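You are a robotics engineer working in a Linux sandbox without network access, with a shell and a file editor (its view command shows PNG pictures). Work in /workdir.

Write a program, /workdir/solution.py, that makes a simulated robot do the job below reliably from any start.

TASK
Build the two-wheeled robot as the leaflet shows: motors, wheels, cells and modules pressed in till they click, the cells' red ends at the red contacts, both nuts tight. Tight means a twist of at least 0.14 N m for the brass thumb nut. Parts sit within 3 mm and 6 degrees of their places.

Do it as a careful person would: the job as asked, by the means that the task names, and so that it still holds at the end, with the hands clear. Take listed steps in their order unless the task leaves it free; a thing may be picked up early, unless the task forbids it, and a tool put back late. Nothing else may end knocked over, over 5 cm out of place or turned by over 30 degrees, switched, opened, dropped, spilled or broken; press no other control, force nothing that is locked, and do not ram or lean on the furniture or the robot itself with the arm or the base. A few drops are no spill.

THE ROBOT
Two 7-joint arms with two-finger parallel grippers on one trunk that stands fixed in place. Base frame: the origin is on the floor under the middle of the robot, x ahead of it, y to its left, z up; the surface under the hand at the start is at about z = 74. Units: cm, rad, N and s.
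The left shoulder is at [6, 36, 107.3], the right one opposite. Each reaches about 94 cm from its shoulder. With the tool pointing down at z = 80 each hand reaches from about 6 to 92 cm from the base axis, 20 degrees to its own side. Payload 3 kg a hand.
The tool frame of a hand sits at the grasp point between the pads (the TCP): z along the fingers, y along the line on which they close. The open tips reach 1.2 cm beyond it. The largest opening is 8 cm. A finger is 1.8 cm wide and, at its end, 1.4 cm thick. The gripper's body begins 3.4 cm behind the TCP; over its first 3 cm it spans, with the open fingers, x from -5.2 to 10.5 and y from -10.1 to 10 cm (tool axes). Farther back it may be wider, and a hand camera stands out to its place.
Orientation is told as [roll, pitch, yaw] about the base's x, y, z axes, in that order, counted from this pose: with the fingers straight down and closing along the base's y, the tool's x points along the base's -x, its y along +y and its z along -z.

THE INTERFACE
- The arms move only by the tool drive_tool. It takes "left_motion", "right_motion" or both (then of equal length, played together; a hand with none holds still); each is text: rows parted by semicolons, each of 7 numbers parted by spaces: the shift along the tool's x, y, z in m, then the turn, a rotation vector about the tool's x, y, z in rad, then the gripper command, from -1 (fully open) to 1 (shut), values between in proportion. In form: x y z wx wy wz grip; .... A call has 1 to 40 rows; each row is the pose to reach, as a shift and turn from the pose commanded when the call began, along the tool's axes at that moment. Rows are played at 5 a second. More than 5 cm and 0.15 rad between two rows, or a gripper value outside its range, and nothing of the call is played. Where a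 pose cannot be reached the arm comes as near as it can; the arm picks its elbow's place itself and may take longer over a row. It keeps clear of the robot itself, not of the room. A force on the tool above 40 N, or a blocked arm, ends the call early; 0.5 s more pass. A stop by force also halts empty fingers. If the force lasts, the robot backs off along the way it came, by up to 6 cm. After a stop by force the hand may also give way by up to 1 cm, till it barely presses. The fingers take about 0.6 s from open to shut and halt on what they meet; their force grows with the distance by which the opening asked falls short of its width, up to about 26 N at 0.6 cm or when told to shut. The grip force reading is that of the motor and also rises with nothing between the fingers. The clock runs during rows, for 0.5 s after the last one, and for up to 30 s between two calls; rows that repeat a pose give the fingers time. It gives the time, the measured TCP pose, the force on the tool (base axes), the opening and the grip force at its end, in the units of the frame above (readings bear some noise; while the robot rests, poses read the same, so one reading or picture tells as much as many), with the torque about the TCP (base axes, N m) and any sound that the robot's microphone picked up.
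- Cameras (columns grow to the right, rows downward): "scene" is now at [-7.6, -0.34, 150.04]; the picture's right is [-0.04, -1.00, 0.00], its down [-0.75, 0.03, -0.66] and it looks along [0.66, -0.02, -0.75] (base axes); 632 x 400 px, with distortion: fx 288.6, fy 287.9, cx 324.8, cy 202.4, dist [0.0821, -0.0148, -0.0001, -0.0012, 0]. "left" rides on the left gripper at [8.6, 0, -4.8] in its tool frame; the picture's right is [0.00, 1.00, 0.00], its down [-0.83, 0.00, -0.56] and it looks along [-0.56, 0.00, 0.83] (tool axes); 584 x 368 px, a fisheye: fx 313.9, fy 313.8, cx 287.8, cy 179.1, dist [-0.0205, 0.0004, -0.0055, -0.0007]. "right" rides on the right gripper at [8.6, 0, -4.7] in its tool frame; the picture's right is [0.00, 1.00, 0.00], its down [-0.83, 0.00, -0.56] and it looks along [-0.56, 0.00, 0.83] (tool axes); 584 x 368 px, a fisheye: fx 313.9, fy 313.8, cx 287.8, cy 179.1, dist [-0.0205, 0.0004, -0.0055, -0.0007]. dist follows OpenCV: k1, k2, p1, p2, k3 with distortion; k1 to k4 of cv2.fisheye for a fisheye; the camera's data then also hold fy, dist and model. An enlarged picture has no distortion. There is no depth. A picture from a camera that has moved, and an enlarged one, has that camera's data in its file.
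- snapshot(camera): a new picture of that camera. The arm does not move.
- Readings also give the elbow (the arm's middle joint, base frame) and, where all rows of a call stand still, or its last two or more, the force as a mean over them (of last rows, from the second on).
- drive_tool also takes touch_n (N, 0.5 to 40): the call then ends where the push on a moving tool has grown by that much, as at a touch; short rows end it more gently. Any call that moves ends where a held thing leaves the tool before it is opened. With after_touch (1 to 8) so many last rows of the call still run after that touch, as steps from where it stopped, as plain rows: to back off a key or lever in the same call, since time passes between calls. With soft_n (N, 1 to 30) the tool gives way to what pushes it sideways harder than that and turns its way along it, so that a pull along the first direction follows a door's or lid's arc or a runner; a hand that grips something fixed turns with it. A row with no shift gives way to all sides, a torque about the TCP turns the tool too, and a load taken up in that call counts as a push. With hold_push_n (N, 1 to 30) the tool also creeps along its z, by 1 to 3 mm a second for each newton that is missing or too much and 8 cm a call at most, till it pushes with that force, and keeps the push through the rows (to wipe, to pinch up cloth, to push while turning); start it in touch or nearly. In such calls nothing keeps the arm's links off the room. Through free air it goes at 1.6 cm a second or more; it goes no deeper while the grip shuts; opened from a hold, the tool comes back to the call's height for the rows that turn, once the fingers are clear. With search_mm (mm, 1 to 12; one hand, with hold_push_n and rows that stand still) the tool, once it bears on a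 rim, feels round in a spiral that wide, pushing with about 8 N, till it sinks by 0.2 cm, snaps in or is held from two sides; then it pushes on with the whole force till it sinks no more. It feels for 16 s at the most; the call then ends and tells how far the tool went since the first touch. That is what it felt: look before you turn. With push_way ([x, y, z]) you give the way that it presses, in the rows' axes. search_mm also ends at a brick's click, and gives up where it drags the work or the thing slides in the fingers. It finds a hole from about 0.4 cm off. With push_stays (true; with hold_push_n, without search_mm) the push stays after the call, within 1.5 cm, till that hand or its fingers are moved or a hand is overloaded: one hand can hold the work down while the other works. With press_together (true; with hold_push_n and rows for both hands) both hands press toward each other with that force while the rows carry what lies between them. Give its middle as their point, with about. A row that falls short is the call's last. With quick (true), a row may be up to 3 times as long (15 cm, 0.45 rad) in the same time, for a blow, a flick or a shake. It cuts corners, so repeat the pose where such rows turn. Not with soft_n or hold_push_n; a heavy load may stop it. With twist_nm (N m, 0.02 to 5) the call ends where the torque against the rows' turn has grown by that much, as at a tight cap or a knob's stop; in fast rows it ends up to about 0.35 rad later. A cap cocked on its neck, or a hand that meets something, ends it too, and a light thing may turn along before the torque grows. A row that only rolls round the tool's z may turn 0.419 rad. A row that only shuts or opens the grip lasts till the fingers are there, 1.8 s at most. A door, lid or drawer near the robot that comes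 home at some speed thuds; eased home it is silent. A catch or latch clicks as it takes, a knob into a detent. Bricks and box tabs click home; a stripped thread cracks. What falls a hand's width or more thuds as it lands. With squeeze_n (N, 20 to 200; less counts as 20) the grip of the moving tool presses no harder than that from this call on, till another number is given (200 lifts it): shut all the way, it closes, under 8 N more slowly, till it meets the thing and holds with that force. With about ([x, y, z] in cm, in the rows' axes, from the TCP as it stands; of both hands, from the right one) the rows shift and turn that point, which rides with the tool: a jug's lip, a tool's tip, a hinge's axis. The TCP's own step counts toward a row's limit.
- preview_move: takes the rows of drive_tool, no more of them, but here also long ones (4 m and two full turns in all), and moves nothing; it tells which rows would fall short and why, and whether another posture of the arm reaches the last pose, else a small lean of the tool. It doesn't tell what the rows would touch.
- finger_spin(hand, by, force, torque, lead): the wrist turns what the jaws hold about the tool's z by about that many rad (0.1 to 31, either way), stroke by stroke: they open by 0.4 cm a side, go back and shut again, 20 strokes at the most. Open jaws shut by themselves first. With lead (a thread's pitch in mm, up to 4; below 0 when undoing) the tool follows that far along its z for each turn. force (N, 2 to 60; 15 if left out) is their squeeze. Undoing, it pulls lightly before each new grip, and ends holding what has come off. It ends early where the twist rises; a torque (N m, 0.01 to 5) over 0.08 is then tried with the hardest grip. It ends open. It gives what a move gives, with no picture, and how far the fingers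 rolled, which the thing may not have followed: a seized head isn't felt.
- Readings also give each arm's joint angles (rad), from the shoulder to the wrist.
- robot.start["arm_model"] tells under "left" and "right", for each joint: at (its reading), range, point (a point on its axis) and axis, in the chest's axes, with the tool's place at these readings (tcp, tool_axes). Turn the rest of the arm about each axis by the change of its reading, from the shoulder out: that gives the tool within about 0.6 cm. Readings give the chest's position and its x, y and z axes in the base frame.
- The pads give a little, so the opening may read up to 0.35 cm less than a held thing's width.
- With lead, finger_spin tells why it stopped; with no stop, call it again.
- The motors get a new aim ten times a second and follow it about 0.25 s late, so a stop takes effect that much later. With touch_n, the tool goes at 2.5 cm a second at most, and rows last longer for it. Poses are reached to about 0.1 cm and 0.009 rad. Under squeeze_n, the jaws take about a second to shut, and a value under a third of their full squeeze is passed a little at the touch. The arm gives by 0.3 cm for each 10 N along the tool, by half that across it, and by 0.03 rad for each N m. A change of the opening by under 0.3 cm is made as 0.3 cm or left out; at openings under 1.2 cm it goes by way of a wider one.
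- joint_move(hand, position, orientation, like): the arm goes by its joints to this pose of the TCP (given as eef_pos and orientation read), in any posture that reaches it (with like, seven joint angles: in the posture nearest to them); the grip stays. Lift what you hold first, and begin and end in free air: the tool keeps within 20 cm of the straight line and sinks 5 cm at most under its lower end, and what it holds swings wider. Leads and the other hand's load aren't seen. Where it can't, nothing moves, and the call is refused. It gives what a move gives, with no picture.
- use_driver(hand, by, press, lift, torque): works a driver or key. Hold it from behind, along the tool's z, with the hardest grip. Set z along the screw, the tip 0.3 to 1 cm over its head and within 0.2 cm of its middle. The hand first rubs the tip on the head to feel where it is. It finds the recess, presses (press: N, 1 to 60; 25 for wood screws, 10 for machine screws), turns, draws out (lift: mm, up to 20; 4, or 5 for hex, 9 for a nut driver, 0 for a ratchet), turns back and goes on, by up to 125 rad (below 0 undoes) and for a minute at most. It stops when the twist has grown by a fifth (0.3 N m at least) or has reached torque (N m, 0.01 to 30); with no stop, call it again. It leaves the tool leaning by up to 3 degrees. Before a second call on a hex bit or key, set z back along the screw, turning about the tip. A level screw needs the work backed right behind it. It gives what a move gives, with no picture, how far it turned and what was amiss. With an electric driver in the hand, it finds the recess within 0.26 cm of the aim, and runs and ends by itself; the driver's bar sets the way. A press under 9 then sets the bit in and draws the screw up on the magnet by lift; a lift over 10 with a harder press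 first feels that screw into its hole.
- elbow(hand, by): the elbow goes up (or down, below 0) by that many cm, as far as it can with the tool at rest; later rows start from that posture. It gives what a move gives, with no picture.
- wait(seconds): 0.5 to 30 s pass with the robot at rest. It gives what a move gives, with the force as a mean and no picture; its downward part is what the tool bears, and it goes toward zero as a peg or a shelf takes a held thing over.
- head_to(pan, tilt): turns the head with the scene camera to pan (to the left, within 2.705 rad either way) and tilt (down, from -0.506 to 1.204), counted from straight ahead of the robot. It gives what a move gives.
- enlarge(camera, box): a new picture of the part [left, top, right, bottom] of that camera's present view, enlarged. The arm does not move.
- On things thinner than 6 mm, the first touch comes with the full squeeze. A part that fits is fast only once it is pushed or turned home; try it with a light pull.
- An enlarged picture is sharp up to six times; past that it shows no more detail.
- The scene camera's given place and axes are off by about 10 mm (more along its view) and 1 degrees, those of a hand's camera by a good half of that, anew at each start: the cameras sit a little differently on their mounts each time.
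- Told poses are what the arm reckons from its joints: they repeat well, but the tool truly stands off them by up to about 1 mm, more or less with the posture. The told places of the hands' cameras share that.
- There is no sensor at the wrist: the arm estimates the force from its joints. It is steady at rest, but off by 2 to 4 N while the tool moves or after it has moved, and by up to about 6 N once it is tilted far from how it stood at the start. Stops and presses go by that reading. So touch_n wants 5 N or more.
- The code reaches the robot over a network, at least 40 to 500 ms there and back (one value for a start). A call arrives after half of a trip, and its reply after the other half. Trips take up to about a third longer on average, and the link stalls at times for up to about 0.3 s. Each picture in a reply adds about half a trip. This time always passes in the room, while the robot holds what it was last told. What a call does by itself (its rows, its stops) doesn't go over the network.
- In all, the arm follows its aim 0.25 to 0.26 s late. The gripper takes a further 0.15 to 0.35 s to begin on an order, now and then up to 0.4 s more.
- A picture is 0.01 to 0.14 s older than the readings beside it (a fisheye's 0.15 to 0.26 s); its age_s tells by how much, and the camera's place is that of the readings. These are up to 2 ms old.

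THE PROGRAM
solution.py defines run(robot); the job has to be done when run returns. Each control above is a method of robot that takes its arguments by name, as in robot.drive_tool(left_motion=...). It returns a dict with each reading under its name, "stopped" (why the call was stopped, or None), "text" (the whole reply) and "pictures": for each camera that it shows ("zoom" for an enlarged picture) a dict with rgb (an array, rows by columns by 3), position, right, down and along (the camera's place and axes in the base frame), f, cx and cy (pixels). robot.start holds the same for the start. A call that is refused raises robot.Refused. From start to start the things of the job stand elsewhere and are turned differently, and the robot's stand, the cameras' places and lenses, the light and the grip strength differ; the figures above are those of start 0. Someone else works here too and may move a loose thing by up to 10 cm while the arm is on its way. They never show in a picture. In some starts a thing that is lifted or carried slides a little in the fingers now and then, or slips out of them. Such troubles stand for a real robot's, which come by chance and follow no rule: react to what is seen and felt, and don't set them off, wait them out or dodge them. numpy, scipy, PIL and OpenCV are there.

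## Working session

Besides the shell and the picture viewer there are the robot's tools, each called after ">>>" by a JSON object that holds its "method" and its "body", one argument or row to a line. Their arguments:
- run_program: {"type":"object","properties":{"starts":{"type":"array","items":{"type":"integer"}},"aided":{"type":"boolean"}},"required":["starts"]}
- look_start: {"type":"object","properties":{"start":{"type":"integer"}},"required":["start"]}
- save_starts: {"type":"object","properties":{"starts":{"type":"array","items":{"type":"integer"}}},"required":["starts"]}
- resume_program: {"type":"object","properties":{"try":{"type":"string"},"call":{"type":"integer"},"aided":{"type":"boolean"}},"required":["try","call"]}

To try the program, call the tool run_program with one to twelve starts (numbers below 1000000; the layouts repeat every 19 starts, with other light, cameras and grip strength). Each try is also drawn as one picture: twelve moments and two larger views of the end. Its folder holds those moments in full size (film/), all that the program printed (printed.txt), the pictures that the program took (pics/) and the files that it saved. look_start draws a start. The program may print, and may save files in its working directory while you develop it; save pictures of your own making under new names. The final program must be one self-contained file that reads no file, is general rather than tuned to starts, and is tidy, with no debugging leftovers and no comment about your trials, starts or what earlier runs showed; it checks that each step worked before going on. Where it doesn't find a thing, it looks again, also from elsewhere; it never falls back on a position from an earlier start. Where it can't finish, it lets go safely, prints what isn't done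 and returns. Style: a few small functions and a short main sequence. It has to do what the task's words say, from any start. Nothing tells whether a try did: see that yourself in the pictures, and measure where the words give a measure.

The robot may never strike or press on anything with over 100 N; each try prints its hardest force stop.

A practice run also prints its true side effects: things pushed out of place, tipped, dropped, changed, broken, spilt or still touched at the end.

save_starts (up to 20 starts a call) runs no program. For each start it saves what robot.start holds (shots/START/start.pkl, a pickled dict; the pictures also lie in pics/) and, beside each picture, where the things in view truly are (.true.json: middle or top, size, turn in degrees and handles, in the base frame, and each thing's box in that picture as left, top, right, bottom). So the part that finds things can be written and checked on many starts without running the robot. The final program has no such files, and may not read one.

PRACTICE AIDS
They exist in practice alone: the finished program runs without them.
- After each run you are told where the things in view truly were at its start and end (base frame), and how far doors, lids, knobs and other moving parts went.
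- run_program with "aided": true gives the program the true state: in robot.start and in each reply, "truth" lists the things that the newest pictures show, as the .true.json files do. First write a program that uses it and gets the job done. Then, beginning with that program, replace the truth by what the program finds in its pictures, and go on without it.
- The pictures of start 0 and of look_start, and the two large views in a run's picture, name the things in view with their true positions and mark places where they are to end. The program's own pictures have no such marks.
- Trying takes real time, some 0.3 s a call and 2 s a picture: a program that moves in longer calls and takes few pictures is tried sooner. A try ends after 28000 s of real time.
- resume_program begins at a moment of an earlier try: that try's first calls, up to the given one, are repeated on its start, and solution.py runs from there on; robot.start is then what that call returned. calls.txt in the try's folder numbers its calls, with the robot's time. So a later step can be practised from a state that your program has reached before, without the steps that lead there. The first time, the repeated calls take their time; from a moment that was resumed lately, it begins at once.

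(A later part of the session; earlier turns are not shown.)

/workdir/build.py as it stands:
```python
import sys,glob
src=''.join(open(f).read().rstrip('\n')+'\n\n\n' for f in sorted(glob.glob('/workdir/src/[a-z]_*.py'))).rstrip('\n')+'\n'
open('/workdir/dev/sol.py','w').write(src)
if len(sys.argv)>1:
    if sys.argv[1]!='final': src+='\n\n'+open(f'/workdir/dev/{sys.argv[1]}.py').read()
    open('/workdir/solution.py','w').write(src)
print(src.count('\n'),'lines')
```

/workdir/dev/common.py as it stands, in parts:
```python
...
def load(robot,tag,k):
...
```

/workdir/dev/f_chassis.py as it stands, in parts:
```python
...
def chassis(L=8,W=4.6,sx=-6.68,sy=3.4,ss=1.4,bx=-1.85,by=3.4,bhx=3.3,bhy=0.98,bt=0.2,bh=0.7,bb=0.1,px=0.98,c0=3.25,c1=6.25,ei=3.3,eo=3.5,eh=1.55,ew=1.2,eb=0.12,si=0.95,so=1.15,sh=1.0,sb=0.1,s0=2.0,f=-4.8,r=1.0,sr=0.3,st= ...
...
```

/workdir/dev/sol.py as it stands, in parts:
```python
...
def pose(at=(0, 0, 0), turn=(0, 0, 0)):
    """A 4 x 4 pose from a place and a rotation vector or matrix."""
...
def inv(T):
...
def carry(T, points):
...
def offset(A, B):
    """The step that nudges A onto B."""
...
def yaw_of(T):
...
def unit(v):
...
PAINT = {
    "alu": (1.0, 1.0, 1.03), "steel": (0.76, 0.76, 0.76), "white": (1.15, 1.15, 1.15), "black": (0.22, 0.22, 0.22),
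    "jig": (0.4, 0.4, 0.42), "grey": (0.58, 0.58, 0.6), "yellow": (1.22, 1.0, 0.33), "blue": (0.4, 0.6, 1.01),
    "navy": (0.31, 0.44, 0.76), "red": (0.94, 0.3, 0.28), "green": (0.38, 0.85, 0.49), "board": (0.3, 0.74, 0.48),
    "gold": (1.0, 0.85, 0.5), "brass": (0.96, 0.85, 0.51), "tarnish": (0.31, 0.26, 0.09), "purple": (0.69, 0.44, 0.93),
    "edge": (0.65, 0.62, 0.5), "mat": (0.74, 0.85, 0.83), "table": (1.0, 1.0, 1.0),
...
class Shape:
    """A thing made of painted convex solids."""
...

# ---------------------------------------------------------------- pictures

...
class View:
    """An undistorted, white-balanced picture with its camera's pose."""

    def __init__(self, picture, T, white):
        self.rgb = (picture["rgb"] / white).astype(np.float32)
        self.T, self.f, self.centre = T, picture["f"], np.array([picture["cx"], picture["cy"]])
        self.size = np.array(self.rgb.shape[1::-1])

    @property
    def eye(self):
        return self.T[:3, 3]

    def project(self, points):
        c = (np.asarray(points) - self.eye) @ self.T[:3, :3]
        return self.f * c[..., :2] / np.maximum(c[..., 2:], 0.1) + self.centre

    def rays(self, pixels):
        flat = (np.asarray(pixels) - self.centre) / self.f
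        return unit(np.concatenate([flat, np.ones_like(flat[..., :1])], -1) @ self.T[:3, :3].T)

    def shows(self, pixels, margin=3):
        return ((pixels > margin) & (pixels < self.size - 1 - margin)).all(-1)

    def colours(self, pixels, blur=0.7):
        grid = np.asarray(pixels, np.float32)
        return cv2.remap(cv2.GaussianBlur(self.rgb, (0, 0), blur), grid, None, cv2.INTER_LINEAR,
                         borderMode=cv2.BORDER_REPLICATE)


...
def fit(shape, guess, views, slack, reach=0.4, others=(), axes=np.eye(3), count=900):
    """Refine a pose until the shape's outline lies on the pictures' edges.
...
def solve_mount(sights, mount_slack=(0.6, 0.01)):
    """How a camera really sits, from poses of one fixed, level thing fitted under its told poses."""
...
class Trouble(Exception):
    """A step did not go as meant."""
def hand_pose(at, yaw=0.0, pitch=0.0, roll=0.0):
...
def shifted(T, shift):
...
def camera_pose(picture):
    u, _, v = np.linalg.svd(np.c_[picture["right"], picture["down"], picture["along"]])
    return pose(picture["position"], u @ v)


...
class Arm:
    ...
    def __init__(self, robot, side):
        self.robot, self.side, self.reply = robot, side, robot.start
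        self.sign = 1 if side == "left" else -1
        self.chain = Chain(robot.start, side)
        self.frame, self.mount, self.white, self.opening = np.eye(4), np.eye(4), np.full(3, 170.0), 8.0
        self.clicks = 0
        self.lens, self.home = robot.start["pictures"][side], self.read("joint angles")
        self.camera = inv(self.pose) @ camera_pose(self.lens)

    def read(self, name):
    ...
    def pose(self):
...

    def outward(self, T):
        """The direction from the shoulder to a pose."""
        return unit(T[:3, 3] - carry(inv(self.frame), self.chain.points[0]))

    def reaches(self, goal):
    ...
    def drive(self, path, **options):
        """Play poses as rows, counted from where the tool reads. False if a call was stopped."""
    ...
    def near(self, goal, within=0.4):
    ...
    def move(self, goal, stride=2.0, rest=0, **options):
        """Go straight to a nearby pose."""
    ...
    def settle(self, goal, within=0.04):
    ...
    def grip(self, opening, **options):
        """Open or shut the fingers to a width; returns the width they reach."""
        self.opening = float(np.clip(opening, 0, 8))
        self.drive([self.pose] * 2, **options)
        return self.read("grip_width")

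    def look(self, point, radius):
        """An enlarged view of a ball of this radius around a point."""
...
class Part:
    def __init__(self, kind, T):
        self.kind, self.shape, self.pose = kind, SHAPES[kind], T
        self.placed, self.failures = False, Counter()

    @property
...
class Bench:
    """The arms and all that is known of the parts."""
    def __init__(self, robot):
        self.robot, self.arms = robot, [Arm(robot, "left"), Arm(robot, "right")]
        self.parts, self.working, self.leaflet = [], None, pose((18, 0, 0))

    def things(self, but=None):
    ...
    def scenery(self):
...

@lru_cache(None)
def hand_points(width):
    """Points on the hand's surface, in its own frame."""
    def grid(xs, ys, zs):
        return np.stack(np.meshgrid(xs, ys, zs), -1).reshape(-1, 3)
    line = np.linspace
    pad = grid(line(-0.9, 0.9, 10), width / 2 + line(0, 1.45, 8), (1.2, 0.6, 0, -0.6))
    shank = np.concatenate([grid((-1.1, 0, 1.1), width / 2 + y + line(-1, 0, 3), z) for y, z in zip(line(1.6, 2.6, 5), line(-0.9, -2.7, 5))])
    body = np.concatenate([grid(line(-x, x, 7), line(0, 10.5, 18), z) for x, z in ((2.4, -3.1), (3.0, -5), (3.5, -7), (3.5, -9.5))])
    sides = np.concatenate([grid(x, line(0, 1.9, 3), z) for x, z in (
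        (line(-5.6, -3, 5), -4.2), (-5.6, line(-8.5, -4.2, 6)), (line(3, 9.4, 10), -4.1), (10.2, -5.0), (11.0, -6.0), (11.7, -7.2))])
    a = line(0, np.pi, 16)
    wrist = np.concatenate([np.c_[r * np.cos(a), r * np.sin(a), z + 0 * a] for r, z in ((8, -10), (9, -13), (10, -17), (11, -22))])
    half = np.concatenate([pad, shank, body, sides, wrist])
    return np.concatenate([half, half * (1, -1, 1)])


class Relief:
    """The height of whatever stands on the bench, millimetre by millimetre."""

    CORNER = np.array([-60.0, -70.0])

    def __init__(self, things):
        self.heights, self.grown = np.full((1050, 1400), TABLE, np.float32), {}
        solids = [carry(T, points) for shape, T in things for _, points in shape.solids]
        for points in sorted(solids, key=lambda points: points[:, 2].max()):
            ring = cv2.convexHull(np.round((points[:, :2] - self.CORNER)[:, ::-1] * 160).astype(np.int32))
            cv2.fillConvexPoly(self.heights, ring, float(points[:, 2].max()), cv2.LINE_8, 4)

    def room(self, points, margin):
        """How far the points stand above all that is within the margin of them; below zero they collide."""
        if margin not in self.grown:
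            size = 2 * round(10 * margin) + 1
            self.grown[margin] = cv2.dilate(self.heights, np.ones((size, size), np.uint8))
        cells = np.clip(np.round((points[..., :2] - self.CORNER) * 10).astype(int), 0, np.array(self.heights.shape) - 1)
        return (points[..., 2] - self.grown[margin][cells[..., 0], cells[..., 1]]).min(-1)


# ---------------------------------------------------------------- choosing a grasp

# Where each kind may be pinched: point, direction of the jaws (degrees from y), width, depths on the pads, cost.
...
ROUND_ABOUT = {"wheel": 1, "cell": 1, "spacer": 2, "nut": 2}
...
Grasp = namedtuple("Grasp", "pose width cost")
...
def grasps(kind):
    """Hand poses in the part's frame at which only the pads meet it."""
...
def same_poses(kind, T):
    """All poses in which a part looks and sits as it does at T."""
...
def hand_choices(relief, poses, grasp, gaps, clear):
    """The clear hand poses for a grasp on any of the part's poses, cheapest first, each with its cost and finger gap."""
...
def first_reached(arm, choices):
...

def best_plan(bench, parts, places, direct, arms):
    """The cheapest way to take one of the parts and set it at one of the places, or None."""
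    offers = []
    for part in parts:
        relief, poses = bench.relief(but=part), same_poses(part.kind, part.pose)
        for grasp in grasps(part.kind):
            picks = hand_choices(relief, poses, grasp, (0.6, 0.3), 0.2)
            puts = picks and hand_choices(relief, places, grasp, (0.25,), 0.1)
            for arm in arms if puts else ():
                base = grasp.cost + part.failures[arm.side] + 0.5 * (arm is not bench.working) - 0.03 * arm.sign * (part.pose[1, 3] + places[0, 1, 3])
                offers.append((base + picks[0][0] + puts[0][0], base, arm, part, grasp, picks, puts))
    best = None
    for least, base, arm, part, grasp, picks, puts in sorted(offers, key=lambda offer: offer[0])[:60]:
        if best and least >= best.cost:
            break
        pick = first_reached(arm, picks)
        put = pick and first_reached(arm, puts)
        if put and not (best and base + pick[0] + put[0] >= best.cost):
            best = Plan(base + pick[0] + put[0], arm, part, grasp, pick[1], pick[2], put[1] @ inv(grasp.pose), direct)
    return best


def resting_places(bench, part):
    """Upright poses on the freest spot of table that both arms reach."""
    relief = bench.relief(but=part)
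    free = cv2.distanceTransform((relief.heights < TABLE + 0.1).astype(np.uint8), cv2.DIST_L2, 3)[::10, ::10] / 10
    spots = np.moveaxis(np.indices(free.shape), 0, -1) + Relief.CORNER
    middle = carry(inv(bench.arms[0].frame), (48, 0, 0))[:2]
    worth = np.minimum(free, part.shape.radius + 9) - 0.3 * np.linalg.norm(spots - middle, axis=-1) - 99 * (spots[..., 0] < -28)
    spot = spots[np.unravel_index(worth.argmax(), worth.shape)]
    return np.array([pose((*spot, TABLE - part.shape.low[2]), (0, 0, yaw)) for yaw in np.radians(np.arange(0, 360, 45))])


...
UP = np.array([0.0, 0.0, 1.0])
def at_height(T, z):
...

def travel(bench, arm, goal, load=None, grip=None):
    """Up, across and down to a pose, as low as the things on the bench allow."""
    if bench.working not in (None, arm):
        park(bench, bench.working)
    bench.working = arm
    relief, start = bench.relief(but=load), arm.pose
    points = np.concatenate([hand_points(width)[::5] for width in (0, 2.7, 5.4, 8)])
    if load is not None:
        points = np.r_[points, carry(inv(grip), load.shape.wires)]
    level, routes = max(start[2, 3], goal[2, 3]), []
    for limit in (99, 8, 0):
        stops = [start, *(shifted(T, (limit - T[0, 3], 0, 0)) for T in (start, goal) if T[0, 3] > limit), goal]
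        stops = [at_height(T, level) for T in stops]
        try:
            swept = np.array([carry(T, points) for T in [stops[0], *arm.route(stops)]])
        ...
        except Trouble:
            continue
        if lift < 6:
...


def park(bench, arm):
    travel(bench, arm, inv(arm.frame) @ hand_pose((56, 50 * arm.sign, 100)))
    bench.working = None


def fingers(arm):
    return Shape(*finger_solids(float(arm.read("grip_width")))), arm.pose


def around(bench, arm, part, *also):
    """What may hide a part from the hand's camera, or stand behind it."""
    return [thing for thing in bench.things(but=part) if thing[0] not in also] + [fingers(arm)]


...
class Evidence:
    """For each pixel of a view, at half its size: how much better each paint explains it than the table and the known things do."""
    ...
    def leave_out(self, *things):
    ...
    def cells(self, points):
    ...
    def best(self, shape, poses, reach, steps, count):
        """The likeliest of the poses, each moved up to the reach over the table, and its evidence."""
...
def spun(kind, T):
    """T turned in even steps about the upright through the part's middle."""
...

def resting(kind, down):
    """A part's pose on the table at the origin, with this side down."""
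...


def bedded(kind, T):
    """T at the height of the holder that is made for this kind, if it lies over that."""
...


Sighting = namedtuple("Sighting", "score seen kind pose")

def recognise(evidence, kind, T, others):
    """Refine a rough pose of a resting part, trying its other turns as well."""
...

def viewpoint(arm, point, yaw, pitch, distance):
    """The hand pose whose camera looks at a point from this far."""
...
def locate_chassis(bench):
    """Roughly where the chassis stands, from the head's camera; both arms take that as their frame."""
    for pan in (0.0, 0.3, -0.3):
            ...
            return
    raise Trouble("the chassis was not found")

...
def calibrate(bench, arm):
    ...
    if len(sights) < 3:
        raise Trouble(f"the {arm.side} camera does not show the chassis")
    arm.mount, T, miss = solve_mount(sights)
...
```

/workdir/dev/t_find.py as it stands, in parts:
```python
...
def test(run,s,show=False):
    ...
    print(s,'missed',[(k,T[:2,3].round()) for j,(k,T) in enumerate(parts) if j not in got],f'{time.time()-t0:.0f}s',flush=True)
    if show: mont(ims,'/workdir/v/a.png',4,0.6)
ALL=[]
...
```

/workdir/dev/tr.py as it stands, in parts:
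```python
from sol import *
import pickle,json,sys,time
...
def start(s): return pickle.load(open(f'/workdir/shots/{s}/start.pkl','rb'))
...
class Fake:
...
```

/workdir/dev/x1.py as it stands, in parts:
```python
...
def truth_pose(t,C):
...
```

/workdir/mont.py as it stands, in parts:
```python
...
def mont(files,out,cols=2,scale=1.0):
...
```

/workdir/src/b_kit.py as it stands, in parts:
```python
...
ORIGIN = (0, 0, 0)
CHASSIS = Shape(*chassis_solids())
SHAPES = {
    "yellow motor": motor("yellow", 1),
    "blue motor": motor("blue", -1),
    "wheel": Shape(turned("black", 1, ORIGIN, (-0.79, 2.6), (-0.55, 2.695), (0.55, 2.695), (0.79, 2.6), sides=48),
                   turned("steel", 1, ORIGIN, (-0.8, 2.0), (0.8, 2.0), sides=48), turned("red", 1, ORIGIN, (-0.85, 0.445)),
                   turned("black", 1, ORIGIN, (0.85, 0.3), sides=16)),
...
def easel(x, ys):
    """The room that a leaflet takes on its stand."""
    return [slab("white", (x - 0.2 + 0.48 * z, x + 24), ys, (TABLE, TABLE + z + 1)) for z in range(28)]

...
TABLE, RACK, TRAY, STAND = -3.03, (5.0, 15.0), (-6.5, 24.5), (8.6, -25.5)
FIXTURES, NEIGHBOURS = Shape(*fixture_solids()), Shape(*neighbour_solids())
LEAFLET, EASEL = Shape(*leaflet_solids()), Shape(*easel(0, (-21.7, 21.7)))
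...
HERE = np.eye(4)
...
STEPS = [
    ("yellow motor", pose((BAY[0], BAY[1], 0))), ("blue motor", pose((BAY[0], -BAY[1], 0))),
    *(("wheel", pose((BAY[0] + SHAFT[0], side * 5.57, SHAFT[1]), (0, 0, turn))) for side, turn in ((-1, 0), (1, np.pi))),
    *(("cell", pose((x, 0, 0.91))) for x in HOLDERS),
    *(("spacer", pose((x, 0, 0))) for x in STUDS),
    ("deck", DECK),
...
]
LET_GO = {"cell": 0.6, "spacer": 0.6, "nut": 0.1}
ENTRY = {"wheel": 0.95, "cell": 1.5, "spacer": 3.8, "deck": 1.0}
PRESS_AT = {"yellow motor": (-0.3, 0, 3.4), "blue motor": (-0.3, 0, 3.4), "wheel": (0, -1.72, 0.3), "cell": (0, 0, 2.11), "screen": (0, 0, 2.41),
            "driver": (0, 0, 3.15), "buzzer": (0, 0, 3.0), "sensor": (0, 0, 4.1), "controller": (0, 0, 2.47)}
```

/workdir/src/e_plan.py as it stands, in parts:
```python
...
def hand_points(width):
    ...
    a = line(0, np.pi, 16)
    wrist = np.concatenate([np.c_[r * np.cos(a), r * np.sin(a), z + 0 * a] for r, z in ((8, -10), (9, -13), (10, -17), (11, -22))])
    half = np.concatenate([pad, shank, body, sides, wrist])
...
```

```bash
cd /workdir; python - <<'E'
s=open('src/g_find.py').read()
a=s.index('def resting(kind'); b=s.index('def bedded')
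s=s[:a]+s[b:]
a=s.index('def recognise'); b=s.index('def viewpoint')
s=s[:a]+'''def recognise(evidence, kind, rough, others):
    """Refine a rough pose of a resting part, trying the other turns that look alike as well."""
    shape = SHAPES[kind]
    slack = (0.5, 0.5, 0.5, 0.1, 0.1, 0.1) if kind == "deck" else (0.5, 0.5, 0.03, 0.003, 0.003, 0.1 if spun(kind, rough)[1:] else 0.001)

    def refined(T):
        T, seen, _ = fit(shape, T, [evidence.view], slack, 0.2 + 0.13 * shape.radius, others, count=500)
        return Sighting(evidence.best(shape, [T], 0.05, 3, 60)[1], seen, kind, T)
    found = [refined(bedded(kind, rough))]
    if found[0].seen > 0.25:
        turns = [evidence.best(shape, [T], 0.12, 3, 44) for T in spun(kind, found[0].pose)]
        scores = np.array([score for _, score in turns])
        peaks = (scores > np.roll(scores, 1)) & (scores >= np.roll(scores, -1)) & (scores > 0.8 * scores[0])
        found += [refined(turns[k][0]) for k in np.argsort(-scores) if peaks[k] and k][:3]
    ALTERNATIVES(found)
    return max(found, key=lambda sighting: sighting.score * sighting.seen)


def sightings(evidence, ways_to_lie, others):
    """The parts that a view shows, of the given kinds and resting poses."""
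    rough = []
    for kind, T in ways_to_lie:
        shape = SHAPES[kind]
        for spot in evidence.spots(shape)[:6]:
            found, score = evidence.best(shape, spun(kind, shifted(T, spot)), 0.7 * shape.radius, 15, 18)
            rough.append(Sighting(score, 0, kind, found))
    for score, _, kind, T in sorted(rough, key=lambda sighting: -sighting.score):
        shape = SHAPES[kind]
        if evidence.best(shape, [T], 0, 1, 18)[1] > max(0.6 * score, 0.35 * shape.radius ** 2):
            found = recognise(evidence, kind, T, others)
            whole = evidence.open[evidence.cells(carry(found.pose, shape.wires))].mean()
            LOG(found, whole)
            if found.seen > 0.45:
                evidence.leave_out((shape, found.pose))
                if whole > 0.85:
                    yield found


'''+s[b:]
open('src/g_find.py','w').write(s)

s=open('src/d_bench.py').read()
s=s.replace('''        self.placed, self.failures = False, Counter()
''','''        self.placed = False
''').replace('''self.parts, self.working, self.leaflet = [], None, pose((18, 0, 0))''','''self.parts, self.working, self.leaflet, self.failures = [], None, pose((18, 0, 0)), Counter()''')
s=s.rstrip()+'''

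    def missing(self):
        return Counter(kind for kind, _ in STEPS) - Counter(part.kind for part in self.parts)
'''
open('src/d_bench.py','w').write(s)

s=open('src/c_arm.py').read()
s=s.replace('''        self.clicks = 0
''','''        self.clicks, self.load, self.hold = 0, None, None
''')
s=s.replace('''    def outward(self, T):''','''    @property
    def width(self):
        return float(self.read("grip_width"))

    def outward(self, T):''').replace('return self.read("grip_width")','return self.width')
open('src/c_arm.py','w').write(s)

s=open('src/f_move.py').read()
s=s.replace('def travel(bench, arm, goal, load=None, grip=None):','def travel(bench, arm, goal):').replace('bench.relief(but=load)','bench.relief(but=arm.load)')
s=s.replace('''    if load is not None:
        points = np.r_[points, carry(inv(grip), load.shape.wires)]''','''    if arm.load:
        points = np.r_[points, carry(inv(arm.hold), arm.load.shape.wires)]''').replace('float(arm.read("grip_width"))','arm.width')
a=s.index('def park'); b=s.index('def fingers')
s=s[:a]+'''def park(bench, arm):
    """Take the arm out of the way; by its joints if its posture has become awkward."""
    place = (56, 50 * arm.sign, 100)
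    try:
        travel(bench, arm, inv(arm.frame) @ hand_pose(place))
    except Trouble:
        arm.move(at_height(arm.pose, 25))
        arm.move(shifted(arm.pose, (min(0, -10 - arm.pose[0, 3]), 0, 0)))
        arm.reply = arm.robot.joint_move(hand=arm.side, position=list(place), orientation=[0, 0, 0], like=arm.home.tolist())
    bench.working = None


'''+s[b:]
open('src/f_move.py','w').write(s)

s=open('src/e_plan.py').read()
s=s.replace('''        for grasp in grasps(part.kind):
            picks =''','''        for grasp in grasps(part.kind):
            if direct and part.kind == "nut" and grasp.pose[2, 2] > -0.999:
                continue
            picks =''')
s=s.replace('''base = grasp.cost + part.failures[arm.side] + 0.5 * (arm is not bench.working) - 0.03 * arm.sign * (part.pose[1, 3] + places[0, 1, 3])''',
'''base = grasp.cost + bench.failures[arm.side] + bench.failures[id(grasp)] + 0.5 * (arm is not bench.working)
                base -= 0.03 * arm.sign * (part.pose[1, 3] + places[0, 1, 3])''')
s=s.replace('def best_plan(bench, parts, places, direct, arms):','def best_plan(bench, parts, places, direct):').replace('for arm in arms if puts','for arm in bench.arms if puts')
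a=s.index('def resting_places')
s=s[:a]+'''@lru_cache(None)
def restings(kind):
    """The poses in which a part can lie on the table at the origin, the way it is laid out first."""
    shape, downs = SHAPES[kind], [np.array((-1, 0, 0) if kind == "sensor" else (0, 0, -1))]
    hulls = [ConvexHull(points) for _, points in shape.solids]
    centre = np.average([(hull.min_bound + hull.max_bound) / 2 for hull in hulls], 0, [hull.volume for hull in hulls])
    facets = ConvexHull(shape.points).equations
    depths = facets @ np.append(centre, 1)
    for k in np.argsort(-depths):
        down = facets[k, :3]
        stable = (facets @ np.append(centre - depths[k] * down, 1)).max() < 0.002
        axis = ROUND_ABOUT.get(kind)
        if stable and all(down @ other < 0.9 and (axis is None or abs(down[axis] - other[axis]) > 0.4) for other in downs):
            downs.append(down)
    turns = [Rot.align_vectors([(0, 0, -1)], [down])[0].as_matrix() for down in downs]
    return [pose((*-(R @ shape.middle)[:2], TABLE - (shape.points @ R[2]).min()), R) for R in turns]


def free_spot(bench, part):
    """The freest spot of table that both arms reach."""
    free = cv2.distanceTransform((bench.relief(but=part).heights < TABLE + 0.1).astype(np.uint8), cv2.DIST_L2, 3)[::10, ::10] / 10
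    spots = np.moveaxis(np.indices(free.shape), 0, -1) + Relief.CORNER
    middle = carry(inv(bench.arms[0].frame), (48, 0, 0))[:2]
    worth = np.minimum(free, part.shape.radius + 9) - 0.3 * np.linalg.norm(spots - middle, axis=-1) - 99 * (spots[..., 0] < -28)
    return (*spots[np.unravel_index(worth.argmax(), worth.shape)], 0)


def relay_plan(bench, part):
    """A way to lay the part on a free spot, as near to upright as can be."""
    spot = free_spot(bench, part)
    for T in sorted(restings(part.kind), key=lambda T: -T[2, 2]):
        if T[2, 2] > part.pose[2, 2] - 0.3:
            plan = best_plan(bench, [part], np.array([pose(spot, (0, 0, yaw)) @ T for yaw in np.radians(np.arange(0, 360, 45))]), False)
            if plan:
                return plan._replace(cost=plan.cost + 4 + 10 * (1 - T[2, 2]))
    return None


def plan_for(bench, kind, goal):
    """Straight to the goal if that can be done well, else by way of a free spot where the part is gripped anew."""
    parts = bench.loose(kind)
    plans = [best_plan(bench, parts, same_poses(kind, shifted(goal, (0, 0, LET_GO.get(kind, 0)))), True)]
    if plans[0] is None or plans[0].cost > 5:
        plans += [relay_plan(bench, part) for part in parts]
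    if not any(plans):
        raise Trouble("no hand finds room to take it" if parts else "it was not found")
    return min(filter(None, plans), key=lambda plan: plan.cost)
'''
open('src/e_plan.py','w').write(s)
E
cat > src/h_survey.py <<'E'
# ---------------------------------------------------------------- getting to know the bench

TABLE_HEIGHT = 74.0
WORKPLACE = Shape(*CHASSIS.solids, *FIXTURES.solids)
CALIBRATION_VIEWS = ((0.9, -0.3, 24), (0, -0.45, 26), (0, 0.4, 20), (-0.9, 0.3, 21), (-1.7, -0.15, 24))
FIRST_SWEEP = ((7, 11), (7, 33), (-20, 33), (-20, 11), (-20, -11), (-20, -33), (7, -33), (7, -11))
SECOND_SWEEP = tuple(product((-5, 15, -28), (0, 22, -22, 44, -44)))


def patch(xs, ys):
    return np.stack(np.meshgrid(xs, ys, [TABLE]), -1).reshape(-1, 3)


def colour_of(view, points):
    pixels = view.project(points)
    return np.median(view.colours(pixels[view.shows(pixels)][None])[0], 0)


def yawed(at, most, count):
    return [pose(at, (0, 0, yaw)) for yaw in np.linspace(-most, most, count)]


def look_from(bench, arms, point, radius, yaw, pitch, distance):
    """The first of the arms that can look at a point from about this direction, and its view; None if none can."""
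    for less, arm in product((0, 0.15, 0.3, 0.5), arms):
        T = viewpoint(arm, point, arm.sign * yaw, pitch - less, distance)
        if arm.reaches(shifted(T, 2 * arm.outward(T))):
            arm.opening = 8
            try:
                travel(bench, arm, T)
            except Trouble:
                park(bench, arm)
                continue
            return arm, arm.look(point, radius)
    return None, None


def locate_chassis(bench):
    """Roughly where the chassis stands, from the head's camera; both arms take that as their frame."""
    for pan in (0.0, 0.3, -0.3):
        bench.robot.head_to(pan=pan, tilt=0.85)
        picture = bench.robot.enlarge(camera="scene", box=[166, 105, 466, 295])["pictures"]["zoom"]
        ahead = np.array(picture["along"])
        frame = pose(picture["position"] + ahead * (TABLE_HEIGHT - TABLE - picture["position"][2]) / ahead[2])
        view = View(picture, inv(frame) @ camera_pose(picture), 1.0)
        view.rgb /= colour_of(view, patch(np.arange(-25, -10), np.arange(-30, 30)))
        T, score = Evidence(view).best(WORKPLACE, yawed(ORIGIN, 0.15, 3), 25, 51, 70)
        NOTE("chassis", (frame @ T)[:3, 3], yaw_of(T), score)
        if score > 120:
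            for arm in bench.arms:
                arm.frame = frame @ T
            return
    raise Trouble("the chassis was not found")


def calibrate(bench, arm):
    """Learn from views of the chassis how the camera sits, its colour cast and where this arm has the chassis."""
    beside, slack = patch(np.arange(-11, 13), (-10, -8.5, -7, 7, 8.5, 10)), (1, 1, 1, 0.02, 0.02, 0.03)
    sights, tones = [], []
    _, view = look_from(bench, [arm], ORIGIN, 16, 0, 0, 32)
    if view:
        tone = colour_of(view, beside) / PAINT["mat"]
        view.rgb, arm.white = view.rgb / tone.astype(np.float32), arm.white * tone
        T = fit(CHASSIS, Evidence(view).best(WORKPLACE, yawed(ORIGIN, 0.15, 7), 6, 25, 120)[0], [view], slack, 1.0)[0]
        arm.frame = arm.frame @ pose((*T[:2, 3], 0), (0, 0, yaw_of(T)))
    for direction in CALIBRATION_VIEWS:
        _, view = look_from(bench, [arm], ORIGIN, 11, *direction)
        if view:
            rough = Evidence(view).best(CHASSIS, [HERE], 1.5, 13, 100)[0]
            T, seen, firmness = fit(CHASSIS, fit(CHASSIS, rough, [view], slack, 0.8)[0], [view], slack, 0.2)
            if seen > 0.5:
                sights.append((view.T, inv(view.T) @ T, firmness))
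                tones.append(colour_of(view, beside) / PAINT["mat"])
    if len(sights) < 3:
        raise Trouble(f"the {arm.side} camera does not show the chassis")
    arm.mount, T, miss = solve_mount(sights)
    arm.frame, arm.white = arm.frame @ T, arm.white * np.median(tones, 0)
    NOTE("mount", len(sights), arm.mount[:3, 3], arm.frame[:3, 3], round(miss, 2))


def leaflet_in(view):
    rough = Evidence(view).best(LEAFLET, yawed((20, 0, 0), 0.1, 7), (4, 15), 31, 130)[0]
    return fit(LEAFLET, rough, [view], (1, 1, 0.02, 0.002, 0.002, 0.03), 0.8)[:2]


def locate_leaflet(bench):
    for yaw in (0, -0.3):
        _, view = look_from(bench, bench.arms, (20, 0, 0), 36, yaw, -0.1, 44)
        T, seen = leaflet_in(view) if view else (None, 0)
        NOTE("leaflet", T[:2, 3], np.degrees(yaw_of(T)), seen)
        if seen > 0.35:
            bench.leaflet = T
            return
    raise Trouble("the leaflet was not found")


def evidence_in(bench, arm, view, but=None):
    """What a view shows besides the work, the fingers, the scenery and the other loose parts."""
    loose = [(part.shape, part.pose) for part in bench.parts if not part.placed and part is not but]
    evidence = Evidence(view, bench.things(but))
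    evidence.leave_out(fingers(arm), *bench.scenery(), *loose)
    return evidence


def search(bench, near=None):
    """Look over the bench until every part is accounted for; first round the point where one was lost."""
    lookouts = [(spot, 0, 0.2) for spot in FIRST_SWEEP] + [(spot, -0.6, 0) for spot in SECOND_SWEEP]
    if near is not None:
        lookouts.sort(key=lambda lookout: np.linalg.norm(lookout[0] - near[:2]))
        lookouts[:0] = [(near[:2], 0, 0.2), (near[:2], -0.8, 0)]
    for count, (spot, yaw, pitch) in enumerate(lookouts):
        if not bench.missing():
            break
        arms = sorted(bench.arms, key=lambda arm: -arm.sign * spot[1] - 10 * (arm is bench.working))
        arm, view = look_from(bench, arms, (*spot, TABLE), 16, yaw, pitch, 34)
        if view:
            as_laid_out = near is None and count < len(FIRST_SWEEP)
            ways_to_lie = [(kind, T) for kind in bench.missing() for T in restings(kind)[:1 if as_laid_out else None]]
            for found in sightings(evidence_in(bench, arm, view), ways_to_lie, around(bench, arm, None)):
                if found.kind in bench.missing():
                    bench.parts.append(Part(found.kind, found.pose))
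                    FOUND(bench, found)


def survey(bench):
    for arm in bench.arms:
        arm.frame = pose((66, 0, TABLE_HEIGHT - TABLE))
        park(bench, arm)
    locate_chassis(bench)
    for arm in reversed(bench.arms):
        calibrate(bench, arm)
    locate_leaflet(bench)
    search(bench)
E
cat > src/i_steps.py <<'E'
# ---------------------------------------------------------------- taking and putting down

def sight(bench, arm, part):
    """Measure a loose part from close by."""
    evidence = evidence_in(bench, arm, arm.look(part.middle, part.shape.radius + 1.5), but=part)
    found = recognise(evidence, part.kind, evidence.best(part.shape, [part.pose], 1.0, 11, 30)[0], around(bench, arm, part))
    if found.seen < 0.4:
        raise Trouble("it is not where it was")
    part.pose = found.pose


def take(bench, plan):
    """Grip and lift the planned part. False if a close look has made the plan out of date."""
    arm, part, planned = plan.arm, plan.part, plan.part.pose
    arm.opening = min(8, plan.grasp.width + 2 * plan.gap)
    travel(bench, arm, shifted(plan.pick, 5.5 * UP))
    sight(bench, arm, part)
    moved = offset(planned, part.pose)
    if np.linalg.norm(moved[:3]) > 0.4 or np.linalg.norm(moved[3:]) > 0.06:
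        return False
    pick = part.pose @ inv(planned) @ plan.pick
    arm.move(shifted(pick, 2.5 * UP))
    if not arm.move(pick, 0.5, touch_n=10) and not arm.near(pick, 0.3):
        raise Trouble("the fingers met something")
    arm.settle(pick, 0.08)
    hold = inv(part.pose) @ arm.pose
    if abs(arm.grip(0) - plan.grasp.width + 0.1) > 0.3:
        raise Trouble("it was not gripped as meant")
    arm.load, arm.hold = part, hold
    if not arm.move(shifted(pick, 2.5 * UP), 0.6):
        raise Trouble("it did not come up")
    return True


def let_go(arm, rise=3.0):
    arm.load = None
    arm.grip(arm.width + 0.6)
    arm.move(shifted(arm.pose, rise * UP), 0.75)


def set_down(bench, arm, T):
    """Lower the held part until it rests at about this pose."""
    part = arm.load
    travel(bench, arm, shifted(T @ arm.hold, 1.5 * UP))
    arm.hold = inv(measure(bench, arm, part, arm.pose @ inv(arm.hold), on_work=False)[0]) @ arm.pose
    arm.move(shifted(T @ arm.hold, 0.8 * UP))
    arm.move(shifted(T @ arm.hold, -0.1 * UP), 0.2, touch_n=6)
    part.pose = T
    let_go(arm)


# ---------------------------------------------------------------- mounting

def base_of(bench, part):
    """The thing that a part is mounted on, with its pose."""
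    decks = [(p.shape, p.pose) for p in bench.parts if p.kind == "deck" and p.placed and p is not part]
    return decks[0] if decks else (CHASSIS, HERE)


def measure(bench, arm, part, T, on_work=True):
    """A part near T and the work under it, from one picture: the part's pose, the work's displacement, the share seen."""
    shape, base = base_of(bench, part)
    view, others = arm.look(carry(T, part.shape.middle), max(part.shape.radius + 1, 4.5)), around(bench, arm, part, shape)
    firm, loose = (fit(part.shape, T, [view], slack, reach, others + [(shape, base)], arm.pose[:3, :3]) for slack, reach in (
        ((0.05, 0.05, 0.04, 0.002, 0.002, 0.003), 0.2), ((0.3, 0.1, 0.3, 0.02, 0.1, 0.02), 0.5)))
    T, seen, _ = loose if loose[1] > firm[1] + 0.08 else firm
    if not on_work:
        return T, HERE, seen
    found, _, _ = fit(shape, base, [view], (0.15, 0.15, 0.1, 0.003, 0.003, 0.01), 0.25, others + [(part.shape, T)])
    return T, found @ inv(base), seen


def way_in(kind, goal):
    return goal[:3, 1] if kind == "wheel" else -UP


def line_up(bench, arm, goal):
    """Hold the part just outside its seat. Returns the hand's pose for the seated part."""
    part, shift = arm.load, HERE
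    hover = shifted(goal, -way_in(part.kind, goal) * (ENTRY.get(part.kind, 0.7) + 0.45))
    travel(bench, arm, shifted(hover @ arm.hold, 1.5 * UP))
    for _ in range(4):
        arm.settle(shift @ hover @ arm.hold, 0.06)
        held, shift, seen = measure(bench, arm, part, arm.pose @ inv(arm.hold))
        if seen < 0.25 or arm.width < 0.5:
            break
        arm.hold, miss = inv(held) @ arm.pose, offset(held, shift @ hover)
        if np.linalg.norm(miss[:3]) < 0.2 and np.linalg.norm(miss[3:]) < 0.03:
            arm.settle(shift @ hover @ arm.hold)
            return shift @ goal @ arm.hold
    raise Trouble("it could not be lined up")


def short_of(arm, end, way):
    return offset(arm.pose, end)[:3] @ way


def slide_in(arm, end, way, beyond):
    """Go along the way until the part bears; where it meets a rim early, feel for the hole."""
    arm.move(shifted(end, beyond * way), 0.2, touch_n=8)
    if short_of(arm, end, way) > 0.4:
        arm.drive([arm.pose] * 10, hold_push_n=10, search_mm=3, push_way=(way @ arm.pose[:3, :3]).tolist())
        arm.move(shifted(arm.pose, 0.6 * way), 0.2, touch_n=5)
    if short_of(arm, end, way) > 0.4 and not arm.clicks:
        arm.move(shifted(arm.pose, -1.2 * way), 0.4)
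        raise Trouble("it does not go in")


def push(arm, way, force):
    """Press along the way, unless a click has been heard. The aim is slanted to undo the arm's sideways give."""
    outward = unit(arm.outward(arm.pose) * (1, 1, 0))
    aim = way + 0.4 * (outward @ way * UP + UP @ way * outward)
    if not arm.clicks:
        arm.move(shifted(arm.pose, (0.8 + force / 20) * aim), 0.15, touch_n=force)


def press(bench, part, goal):
    """Press a part home with the shut fingertips of either hand, which is returned."""
    way, relief = way_in(part.kind, goal), bench.relief(but=part)
    tips = [Grasp(hand_pose(PRESS_AT[part.kind], yaw), 0.0, 0) for yaw in np.radians((90, 270) if part.kind == "wheel" else range(0, 360, 90))]
    choices = sorted((c for tip in tips for c in hand_choices(relief, goal[None], tip, (0,), 0.1)), key=lambda choice: choice[0])
    for arm in sorted(bench.arms, key=lambda arm: arm is not bench.working):
        choice = first_reached(arm, choices)
        if choice:
            arm.opening, arm.clicks = 0, 0
            travel(bench, arm, shifted(choice[1], -1.2 * way))
            arm.settle(shifted(choice[1], -1.0 * way))
            arm.move(shifted(choice[1], 0.4 * way), 0.25, touch_n=8)
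            for force in (22, 34):
                push(arm, way, force)
            arm.move(shifted(choice[1], -1.0 * way), 0.5)
            arm.opening = 4
            arm.move(shifted(arm.pose, 3 * UP), rest=3)
            return arm
    raise Trouble("no hand finds room to press it home")


def twist(arm):
    """Turn the nut on with the hardest grip and let go. Returns the twist that it bore."""
    arm.grip(0)
    arm.move(arm.pose @ pose(turn=(0, 0, 0.4)), rest=2)
    loaded = arm.read("ft_torque")[2]
    arm.grip(arm.width + 0.9)
    return loaded - arm.read("ft_torque")[2]


def screw_on(arm, end):
    """Run a nut down its stud until it bears more than the twist that counts as tight."""
    arm.move(end, 0.15, touch_n=6)
    height = short_of(arm, end, -UP)
    NOTE("nut height", height)
    if abs(height - 0.5) > 0.25:
        arm.move(shifted(arm.pose, 1.2 * UP), 0.4)
        raise Trouble("it does not meet the thread")
    arm.load = None
    for _ in range(7):
        arm.reply = arm.robot.finger_spin(hand=arm.side, by=14 if height > 0 else 6, force=15, torque=0.18, lead=0.7)
        height -= 0.1 * arm.reply["fingers rolled"] / (2 * np.pi)
        seated, arm.opening = arm.reply["stopped"] or height < -0.05, arm.width
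        arm.settle(pose(end[:3, 3] + (max(height, 0) + 0.1) * UP, arm.pose[:3, :3]), 0.06)
        if seated and height < 0.2:
            bore = twist(arm)
            NOTE("twist", bore, height)
            if bore > TIGHT + 0.02:
                return
    raise Trouble("it does not get tight")


def mount(bench, plan):
    """Bring the held part to its seat, fasten it there and check it."""
    arm, part = plan.arm, plan.part
    goal = shifted(plan.put, -UP * LET_GO.get(part.kind, 0))
    end, way, arm.clicks = line_up(bench, arm, goal), way_in(part.kind, goal), 0
    part.pose = goal
    if part.kind == "nut":
        screw_on(arm, end)
    elif part.kind in ("cell", "spacer", "deck"):
        slide_in(arm, shifted(end, UP * LET_GO.get(part.kind, 0)), way, 0.0)
    else:
        slide_in(arm, end, way, 0.4)
        NOTE("short", short_of(arm, end, way))
        push(arm, way, 22)
    let_go(arm)
    if part.kind in PRESS_AT and not arm.clicks:
        arm = press(bench, part, goal)
    T, shift, seen = measure(bench, arm, part, goal)
    miss = offset(shift @ goal, T)
    NOTE("check", part.kind, miss * (1, 1, 1, 57, 57, 57), round(seen, 2), "clicks", arm.clicks)
    if seen < 0.3 or np.linalg.norm(miss[:3]) > 0.25 or np.linalg.norm(miss[3:]) > 0.1:
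        raise Trouble("it does not sit in its place")
    if part.kind in PRESS_AT and not arm.clicks:
        raise Trouble("it did not click")
    part.placed = True


# ---------------------------------------------------------------- the job

def release(bench, origin):
    """Free the working hand: what it still holds goes back to where it came from."""
    arm = bench.working
    if arm and arm.load and arm.width > 0.5:
        try:
            return set_down(bench, arm, origin)
        except Trouble:
            arm.move(at_height(arm.pose, TABLE), 0.5, touch_n=6)
    if arm:
        if arm.load:
            arm.load.pose = arm.pose @ inv(arm.hold)
        let_go(arm)


def do_step(bench, kind, goal):
    """Get one part to its place, finding it anew and starting afresh whenever something goes wrong."""
    bench.failures.clear()
    for _ in range(10):
        plan = origin = None
        try:
            plan = plan_for(bench, kind, goal)
            PLANNED(bench, plan)
            taken, origin = take(bench, plan), plan.part.pose
            if taken and plan.direct:
                return mount(bench, plan)
            if taken:
                set_down(bench, plan.arm, plan.put)
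        except Trouble as trouble:
            print(f"{kind}: {trouble}")
            if plan is None:
                bench.parts = [part for part in bench.parts if part.placed]
                search(bench)
                continue
            release(bench, plan.part.pose if origin is None else origin)
            bench.failures.update((plan.arm.side, id(plan.grasp)))
            bench.parts.remove(plan.part)
            search(bench, plan.part.middle)
    raise Trouble(f"the {kind} could not be mounted")


def run(robot):
    bench, remaining = Bench(robot), list(STEPS)
    try:
        survey(bench)
        while remaining:
            do_step(bench, *remaining[0])
            remaining.pop(0)
    except (Trouble, robot.Refused) as trouble:
        print(f"Stopped: {trouble}. Not done: {', '.join(kind for kind, _ in remaining)}.")
    if bench.working:
        park(bench, bench.working)
E
sed -i 's/^LET_GO = /TIGHT = 0.14\nLET_GO = /' src/b_kit.py
cat > dev/nolog.py <<'E'
import sol
for n in ('NOTE','LOG','ALTERNATIVES','FOUND','PLANNED'): setattr(sol,n,lambda *a:None)
E
python build.py; cd dev; sed -i 's/^from sol import \*/from sol import *\nimport nolog/' tr.py; python - <<'E'
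from tr import *
for k in SHAPES: print(k,[(-T[2,:3]).round(2).tolist() for T in restings(k)])
L={}
for s in range(19):
    p=start(s)['pictures']['scene']; C=centre(s)
    K=np.array([[p['f'],0,p['cx']],[0,p['fy'],p['cy']],[0,0,1]]); K2=np.array([[p['f']*2,0,p['cx']*2],[0,p['f']*2,p['cy']*2],[0,0,1]])
    m=cv2.initUndistortRectifyMap(K,p['dist'],None,K2,(1264,800),cv2.CV_32FC1); rgb=cv2.remap(p['rgb'],*m,cv2.INTER_CUBIC)
    v=View(dict(rgb=rgb,f=p['f']*2,cx=p['cx']*2,cy=p['cy']*2),inv(pose(C))@camera_pose(p),1.)
    v.rgb/=colour_of(v,patch(np.arange(-25,-14),np.arange(-30,30)))
    T,sc=Evidence(v).best(WORKPLACE,yawed(ORIGIN,0.04,5),6,49,120); v.T=inv(T)@v.T
    L[s],seen=leaflet_in(v); print(s,round(sc),L[s][:2,3].round(1),round(np.degrees(yaw_of(L[s])),1),round(seen,2),end=' | ')
pickle.dump(L,open('leaflets.pkl','wb'))
E
```

```text
1423 lines
yellow motor [[-0.0, -0.0, -1.0], [-0.0, -1.0, -0.0], [0.0, -0.0, 1.0], [0.25, 0.97, 0.0], [-0.83, 0.56, -0.0], [-1.0, -0.0, -0.0], [1.0, -0.0, -0.0]]
blue motor [[-0.0, -0.0, -1.0], [0.0, 1.0, -0.0], [0.0, -0.0, 1.0], [0.25, -0.97, 0.0], [-0.83, -0.56, -0.0], [-1.0, -0.0, -0.0], [1.0, -0.0, -0.0]]
wheel [[-0.0, -0.0, -1.0], [-0.0, -1.0, -0.0], [0.0, 1.0, -0.0]]
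cell [[-0.0, -0.0, -1.0], [0.0, 1.0, -0.0], [-0.0, -1.0, -0.0]]
spacer [[-0.0, -0.0, -1.0], [0.38, -0.92, 0.0], [0.0, -0.0, 1.0]]
deck [[-0.0, -0.0, -1.0], [0.0, -0.0, 1.0], [-0.0, -1.0, -0.0], [0.0, 1.0, -0.0], [-1.0, -0.0, -0.0], [1.0, -0.0, -0.0]]
nut [[-0.0, -0.0, -1.0], [0.0, -0.0, 1.0], [0.34, -0.83, -0.45], [0.99, -0.13, 0.0]]
screen [[-0.0, -0.0, -1.0], [0.0, -0.0, 1.0], [-0.67, -0.0, -0.74], [0.74, -0.0, -0.68], [-0.0, -0.91, -0.42], [0.0, 0.91, -0.42], [-0.0, -0.97, 0.23], [0.0, 0.97, 0.23]]
driver [[-0.0, -0.0, -1.0], [0.0, -0.0, 1.0], [0.0, 0.93, 0.37], [-0.0, -0.93, 0.37], [0.0, 0.88, -0.47], [-0.0, -0.88, -0.47], [0.96, -0.0, 0.29], [-0.77, -0.0, 0.64], [0.9, -0.0, -0.43], [-0.84, -0.0, -0.55]]
buzzer [[-0.0, -0.0, -1.0], [0.0, -0.0, 1.0], [1.0, -0.1, -0.0], [0.88, 0.47, -0.0], [0.77, -0.63, -0.0], [0.47, 0.88, 0.0], [0.29, -0.96, -0.0], [0.0, 0.9, -0.43], [-0.0, -0.9, -0.43], [-0.1, 1.0, -0.0], [-0.29, -0.96, -0.0], [-0.63, 0.77, -0.0], [-0.9, -0.0, -0.43], [-0.77, -0.63, -0.0], [-0.96, 0.29, 0.0]]
sensor [[-1.0, -0.0, -0.0], [1.0, -0.0, 0.1], [-0.19, -0.0, 0.98], [-0.0, -0.0, -1.0]]
controller [[-0.0, -0.0, -1.0], [0.0, -0.0, 1.0], [-0.65, -0.0, -0.76], [0.71, -0.0, -0.7], [-0.0, -0.99, 0.16]]
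0 300 [20.2  1.5] 1.3 0.5 | 1 284 [20.2 -4. ] 1.6 0.55 | 2 219 [18.2 -8.9] -2.4 0.48 | 3 269 [22.2  0.6] 0.4 0.47 | 4 230 [21.5  5.8] -0.8 0.51 | 5 286 [21.3 -3.9] -0.2 0.49 | 6 210 [18.9 -5.7] -0.7 0.51 | 7 221 [21.   0.5] -1.5 0.5 | 8 231 [ 21.1 -10.1] -3.7 0.46 | 9 273 [16.7 -3.9] -3.0 0.54 | 10 228 [21.3  0.3] 0.6 0.53 | 11 315 [21.2  1.6] -2.4 0.45 | 12 305 [20.4  2.2] 2.6 0.48 | 13 180 [20.2 -1.1] -4.5 0.48 | 14 274 [19.5 -4.1] -3.0 0.45 | 15 274 [19.4  4.9] 6.0 0.4 | 16 307 [20.6 -9.9] 0.8 0.56 | 17 264 [21.5 -6.2] -5.1 0.29 | 18 303 [21.7 10.5] 0.2 0.5 | 
```

```bash
cd /workdir; sed -i 's/yawed((20, 0, 0), 0.1, 7), (4, 15), 31, 130/yawed((19.5, 0, 0), 0.12, 9), (5, 15), 31, 130/' src/h_survey.py; sed -i 's/pose((18, 0, 0))/pose((17, 0, 0))/' src/d_bench.py; sed -i 's/        axis = ROUND_ABOUT.get(kind)$/        axis = 2 if kind == "buzzer" else ROUND_ABOUT.get(kind)/' src/e_plan.py; python build.py; cd dev; cat >> tr.py <<'E'
def bench_of(s):
    b=Bench(Fake(start(s))); C=centre(s)
    for a in b.arms: a.frame=pose(C)
    b.parts=[Part(*truth_pose(t,C)) for t in things(s)]; b.leaflet=pickle.load(open('/workdir/dev/leaflets.pkl','rb'))[s]
    return b
E
cat > t_plan.py <<'E'
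from tr import *
for s in map(int,sys.argv[1:]):
    b=bench_of(s); out=[]; t0=time.time()
    for kind,goal in STEPS:
        for k in range(3):
            try: p=plan_for(b,kind,goal)
            except Trouble: q=b.loose(kind)[0]; out.append(kind+f':NONE{q.pose[:2,3].round()}'); q.pose=goal; q.placed=True; break
            b.working=p.arm; put=p.put@p.grasp.pose; le=lambda T:int(round(np.degrees(np.arccos(-T[2,2].clip(-1,1)))))
            if p.cost>2.5 or le(p.pick)+le(put): out.append(f"{kind[:6]}{'' if p.direct else '~'}:{p.arm.side[0].upper()}{p.cost:.1f}"+(f"({le(p.pick)},{le(put)})" if le(p.pick)+le(put) else ''))
            p.part.pose=goal if p.direct else p.put
            if p.direct: p.part.placed=True; break
    print(s,f'{time.time()-t0:.0f}s',' '.join(out),flush=True)
E
export OMP_NUM_THREADS=1; (python t_plan.py 0 1 2 3 4 5 6 7 8 9 > /tmp/p1.txt 2>&1 &  python t_plan.py 10 11 12 13 14 15 16 17 18 > /tmp/p2.txt 2>&1; wait); cat /tmp/p1.txt /tmp/p2.txt
```

```text
1423 lines
0 15s wheel:L1.6(10,10) spacer:L3.7(20,20) sensor~:R12.2(30,60)
1 11s wheel:R1.3(10,10) screen~:L4.0 sensor~:L13.9 sensor~:L13.7 sensor~:L13.7
2 16s wheel:R1.3(10,10) spacer:L1.6(10,10) nut~:L5.2(10,10) nut~:L5.6(20,20) buzzer:NONE[13. -1.] sensor~:R22.2(40,40) sensor~:R11.0(30,60)
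3 8s blue m~:R6.9 wheel:R1.3(10,10) nut~:L4.6(10,10) screen:R2.2(10,10) buzzer~:R5.5(10,10) sensor:NONE[ -8. -10.]
4 6s yellow:L3.1(20,20) wheel:L1.6(10,10) sensor~:R10.2(30,60)
5 12s wheel:R1.3(10,10) spacer:R6.8(20,20) sensor~:L11.4(30,60)
6 13s wheel:L1.6(10,10) buzzer~:R6.7(20,20) sensor:NONE[12. -3.]
7 9s blue motor:NONE[ -7. -10.] wheel:L1.6(10,10) spacer:L1.5(10,10) nut~:L4.4(10,10) buzzer~:R4.5 sensor~:R13.0 sensor~:R10.9(30,60)
8 9s wheel:R1.3(10,10) cell:L0.8(15,0) nut~:L4.5(10,10) buzzer~:R8.6(20,20) sensor~:L11.2(30,60)
9 14s yellow~:L6.0 blue m~:R5.9 wheel:R1.3(10,10) cell:R3.7(15,0) nut~:L7.7(30,30) buzzer~:R6.7(20,20) sensor~:R10.7(30,60)
10 12s blue m~:L6.4 wheel:L1.6(10,10) buzzer~:R8.7(30,30) sensor~:R11.3(30,60)
11 7s wheel:L1.6(10,10) nut~:L5.0(10,10) screen~:R4.5 driver:R1.7(10,10) buzzer~:L9.1(30,30) sensor~:R10.8(30,60)
12 8s wheel:R1.3(10,10) nut~:L4.6(10,10) screen:R2.3(10,10) buzzer:R6.6(30,30) sensor~:R16.4(15,15) sensor~:L13.9 sensor~:L13.4
13 7s wheel:R1.3(10,10) screen~:R4.1 buzzer~:R3.8 sensor~:R10.5(30,60)
14 9s wheel:R1.3(10,10) cell~:L5.1 nut~:L5.9(10,10) buzzer:NONE[16. -4.] sensor~:R12.6 sensor~:R13.4 sensor~:R13.4
15 7s wheel:R1.3(10,10) sensor~:R11.0(30,60)
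16 7s wheel:R1.3(10,10) buzzer~:R5.1(10,10) sensor:NONE[ -6. -11.]
17 7s yellow:L4.1(10,10) wheel:R1.3(10,10) sensor~:R14.3 sensor~:R13.4 sensor~:R13.4
18 7s wheel:R1.3(10,10) buzzer~:R5.2(10,10) sensor~:R15.2(15,15) sensor~:R12.4(30,60)
```

```bash
cd /workdir; sed -i 's/((8, -10), (9, -13), (10, -17), (11, -22))/((6, -10), (6.5, -13), (7, -17), (8, -22))/' src/e_plan.py; sed -i 's/x - 0.2 + 0.48 \* z/x - 0.2 + 0.55 * z/' src/b_kit.py; python build.py; cd dev; cat > t_why.py <<'E'
from tr import *
def state(s,kind):
    b=bench_of(s)
    for k,goal in STEPS:
        if k==kind: return b,goal
        q=b.loose(k)[0]; q.pose=goal; q.placed=True
ims=[]
for s,kind in [(2,'buzzer'),(14,'buzzer'),(7,'blue motor'),(3,'sensor'),(6,'sensor'),(16,'sensor')]:
    b,goal=state(s,kind); part=b.loose(kind)[0]; R=b.relief(but=part); out=[]
    for g in grasps(kind):
        for c,T,gap in hand_choices(R,same_poses(kind,part.pose),g,(0.6,0.3),0.2):
            out.append((round(np.degrees(np.arccos(-T[2,2].clip(-1,1)))),[int(a.reaches(shifted(T,1.5*a.outward(T)+(0,0,3)))) for a in b.arms]))
    b0=bench_of(s); p0=b0.loose(kind)[0]; r0=relay_plan(b0,p0)
    print(s,kind,part.pose[:2,3].round(1),len(out),out[:6],'early:',r0 and round(r0.cost,1))
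    H=b.relief().heights; c=((part.pose[:2,3]-Relief.CORNER)*10).astype(int); im=cv2.applyColorMap(np.clip((H[c[0]-150:c[0]+150,c[1]-150:c[1]+150][::-1,::-1]-TABLE)*25,0,255).astype('uint8'),cv2.COLORMAP_TURBO); cv2.putText(im,f'{s} {kind}',(5,20),0,0.6,(255,255,255)); ims.append(im)
mont(ims,'/workdir/v/a.png',3,1.3)
E
python t_why.py
```

```text
1423 lines
2 buzzer [12.7 -1. ] 16 [(10, [0, 1]), (10, [0, 1]), (10, [0, 1]), (10, [0, 1]), (10, [0, 0]), (10, [0, 0])] early: 6.2
14 buzzer [15.7 -3.5] 16 [(20, [1, 0]), (20, [1, 0]), (20, [1, 0]), (20, [1, 0]), (0, [0, 0]), (0, [0, 0])] early: 7.5
7 blue motor [-6.9 -9.5] 0 [] early: None
3 sensor [ -7.8 -10.2] 0 [] early: 16.3
6 sensor [12.  -3.1] 0 [] early: None
16 sensor [ -6.  -10.7] 0 [] early: 15.9
```

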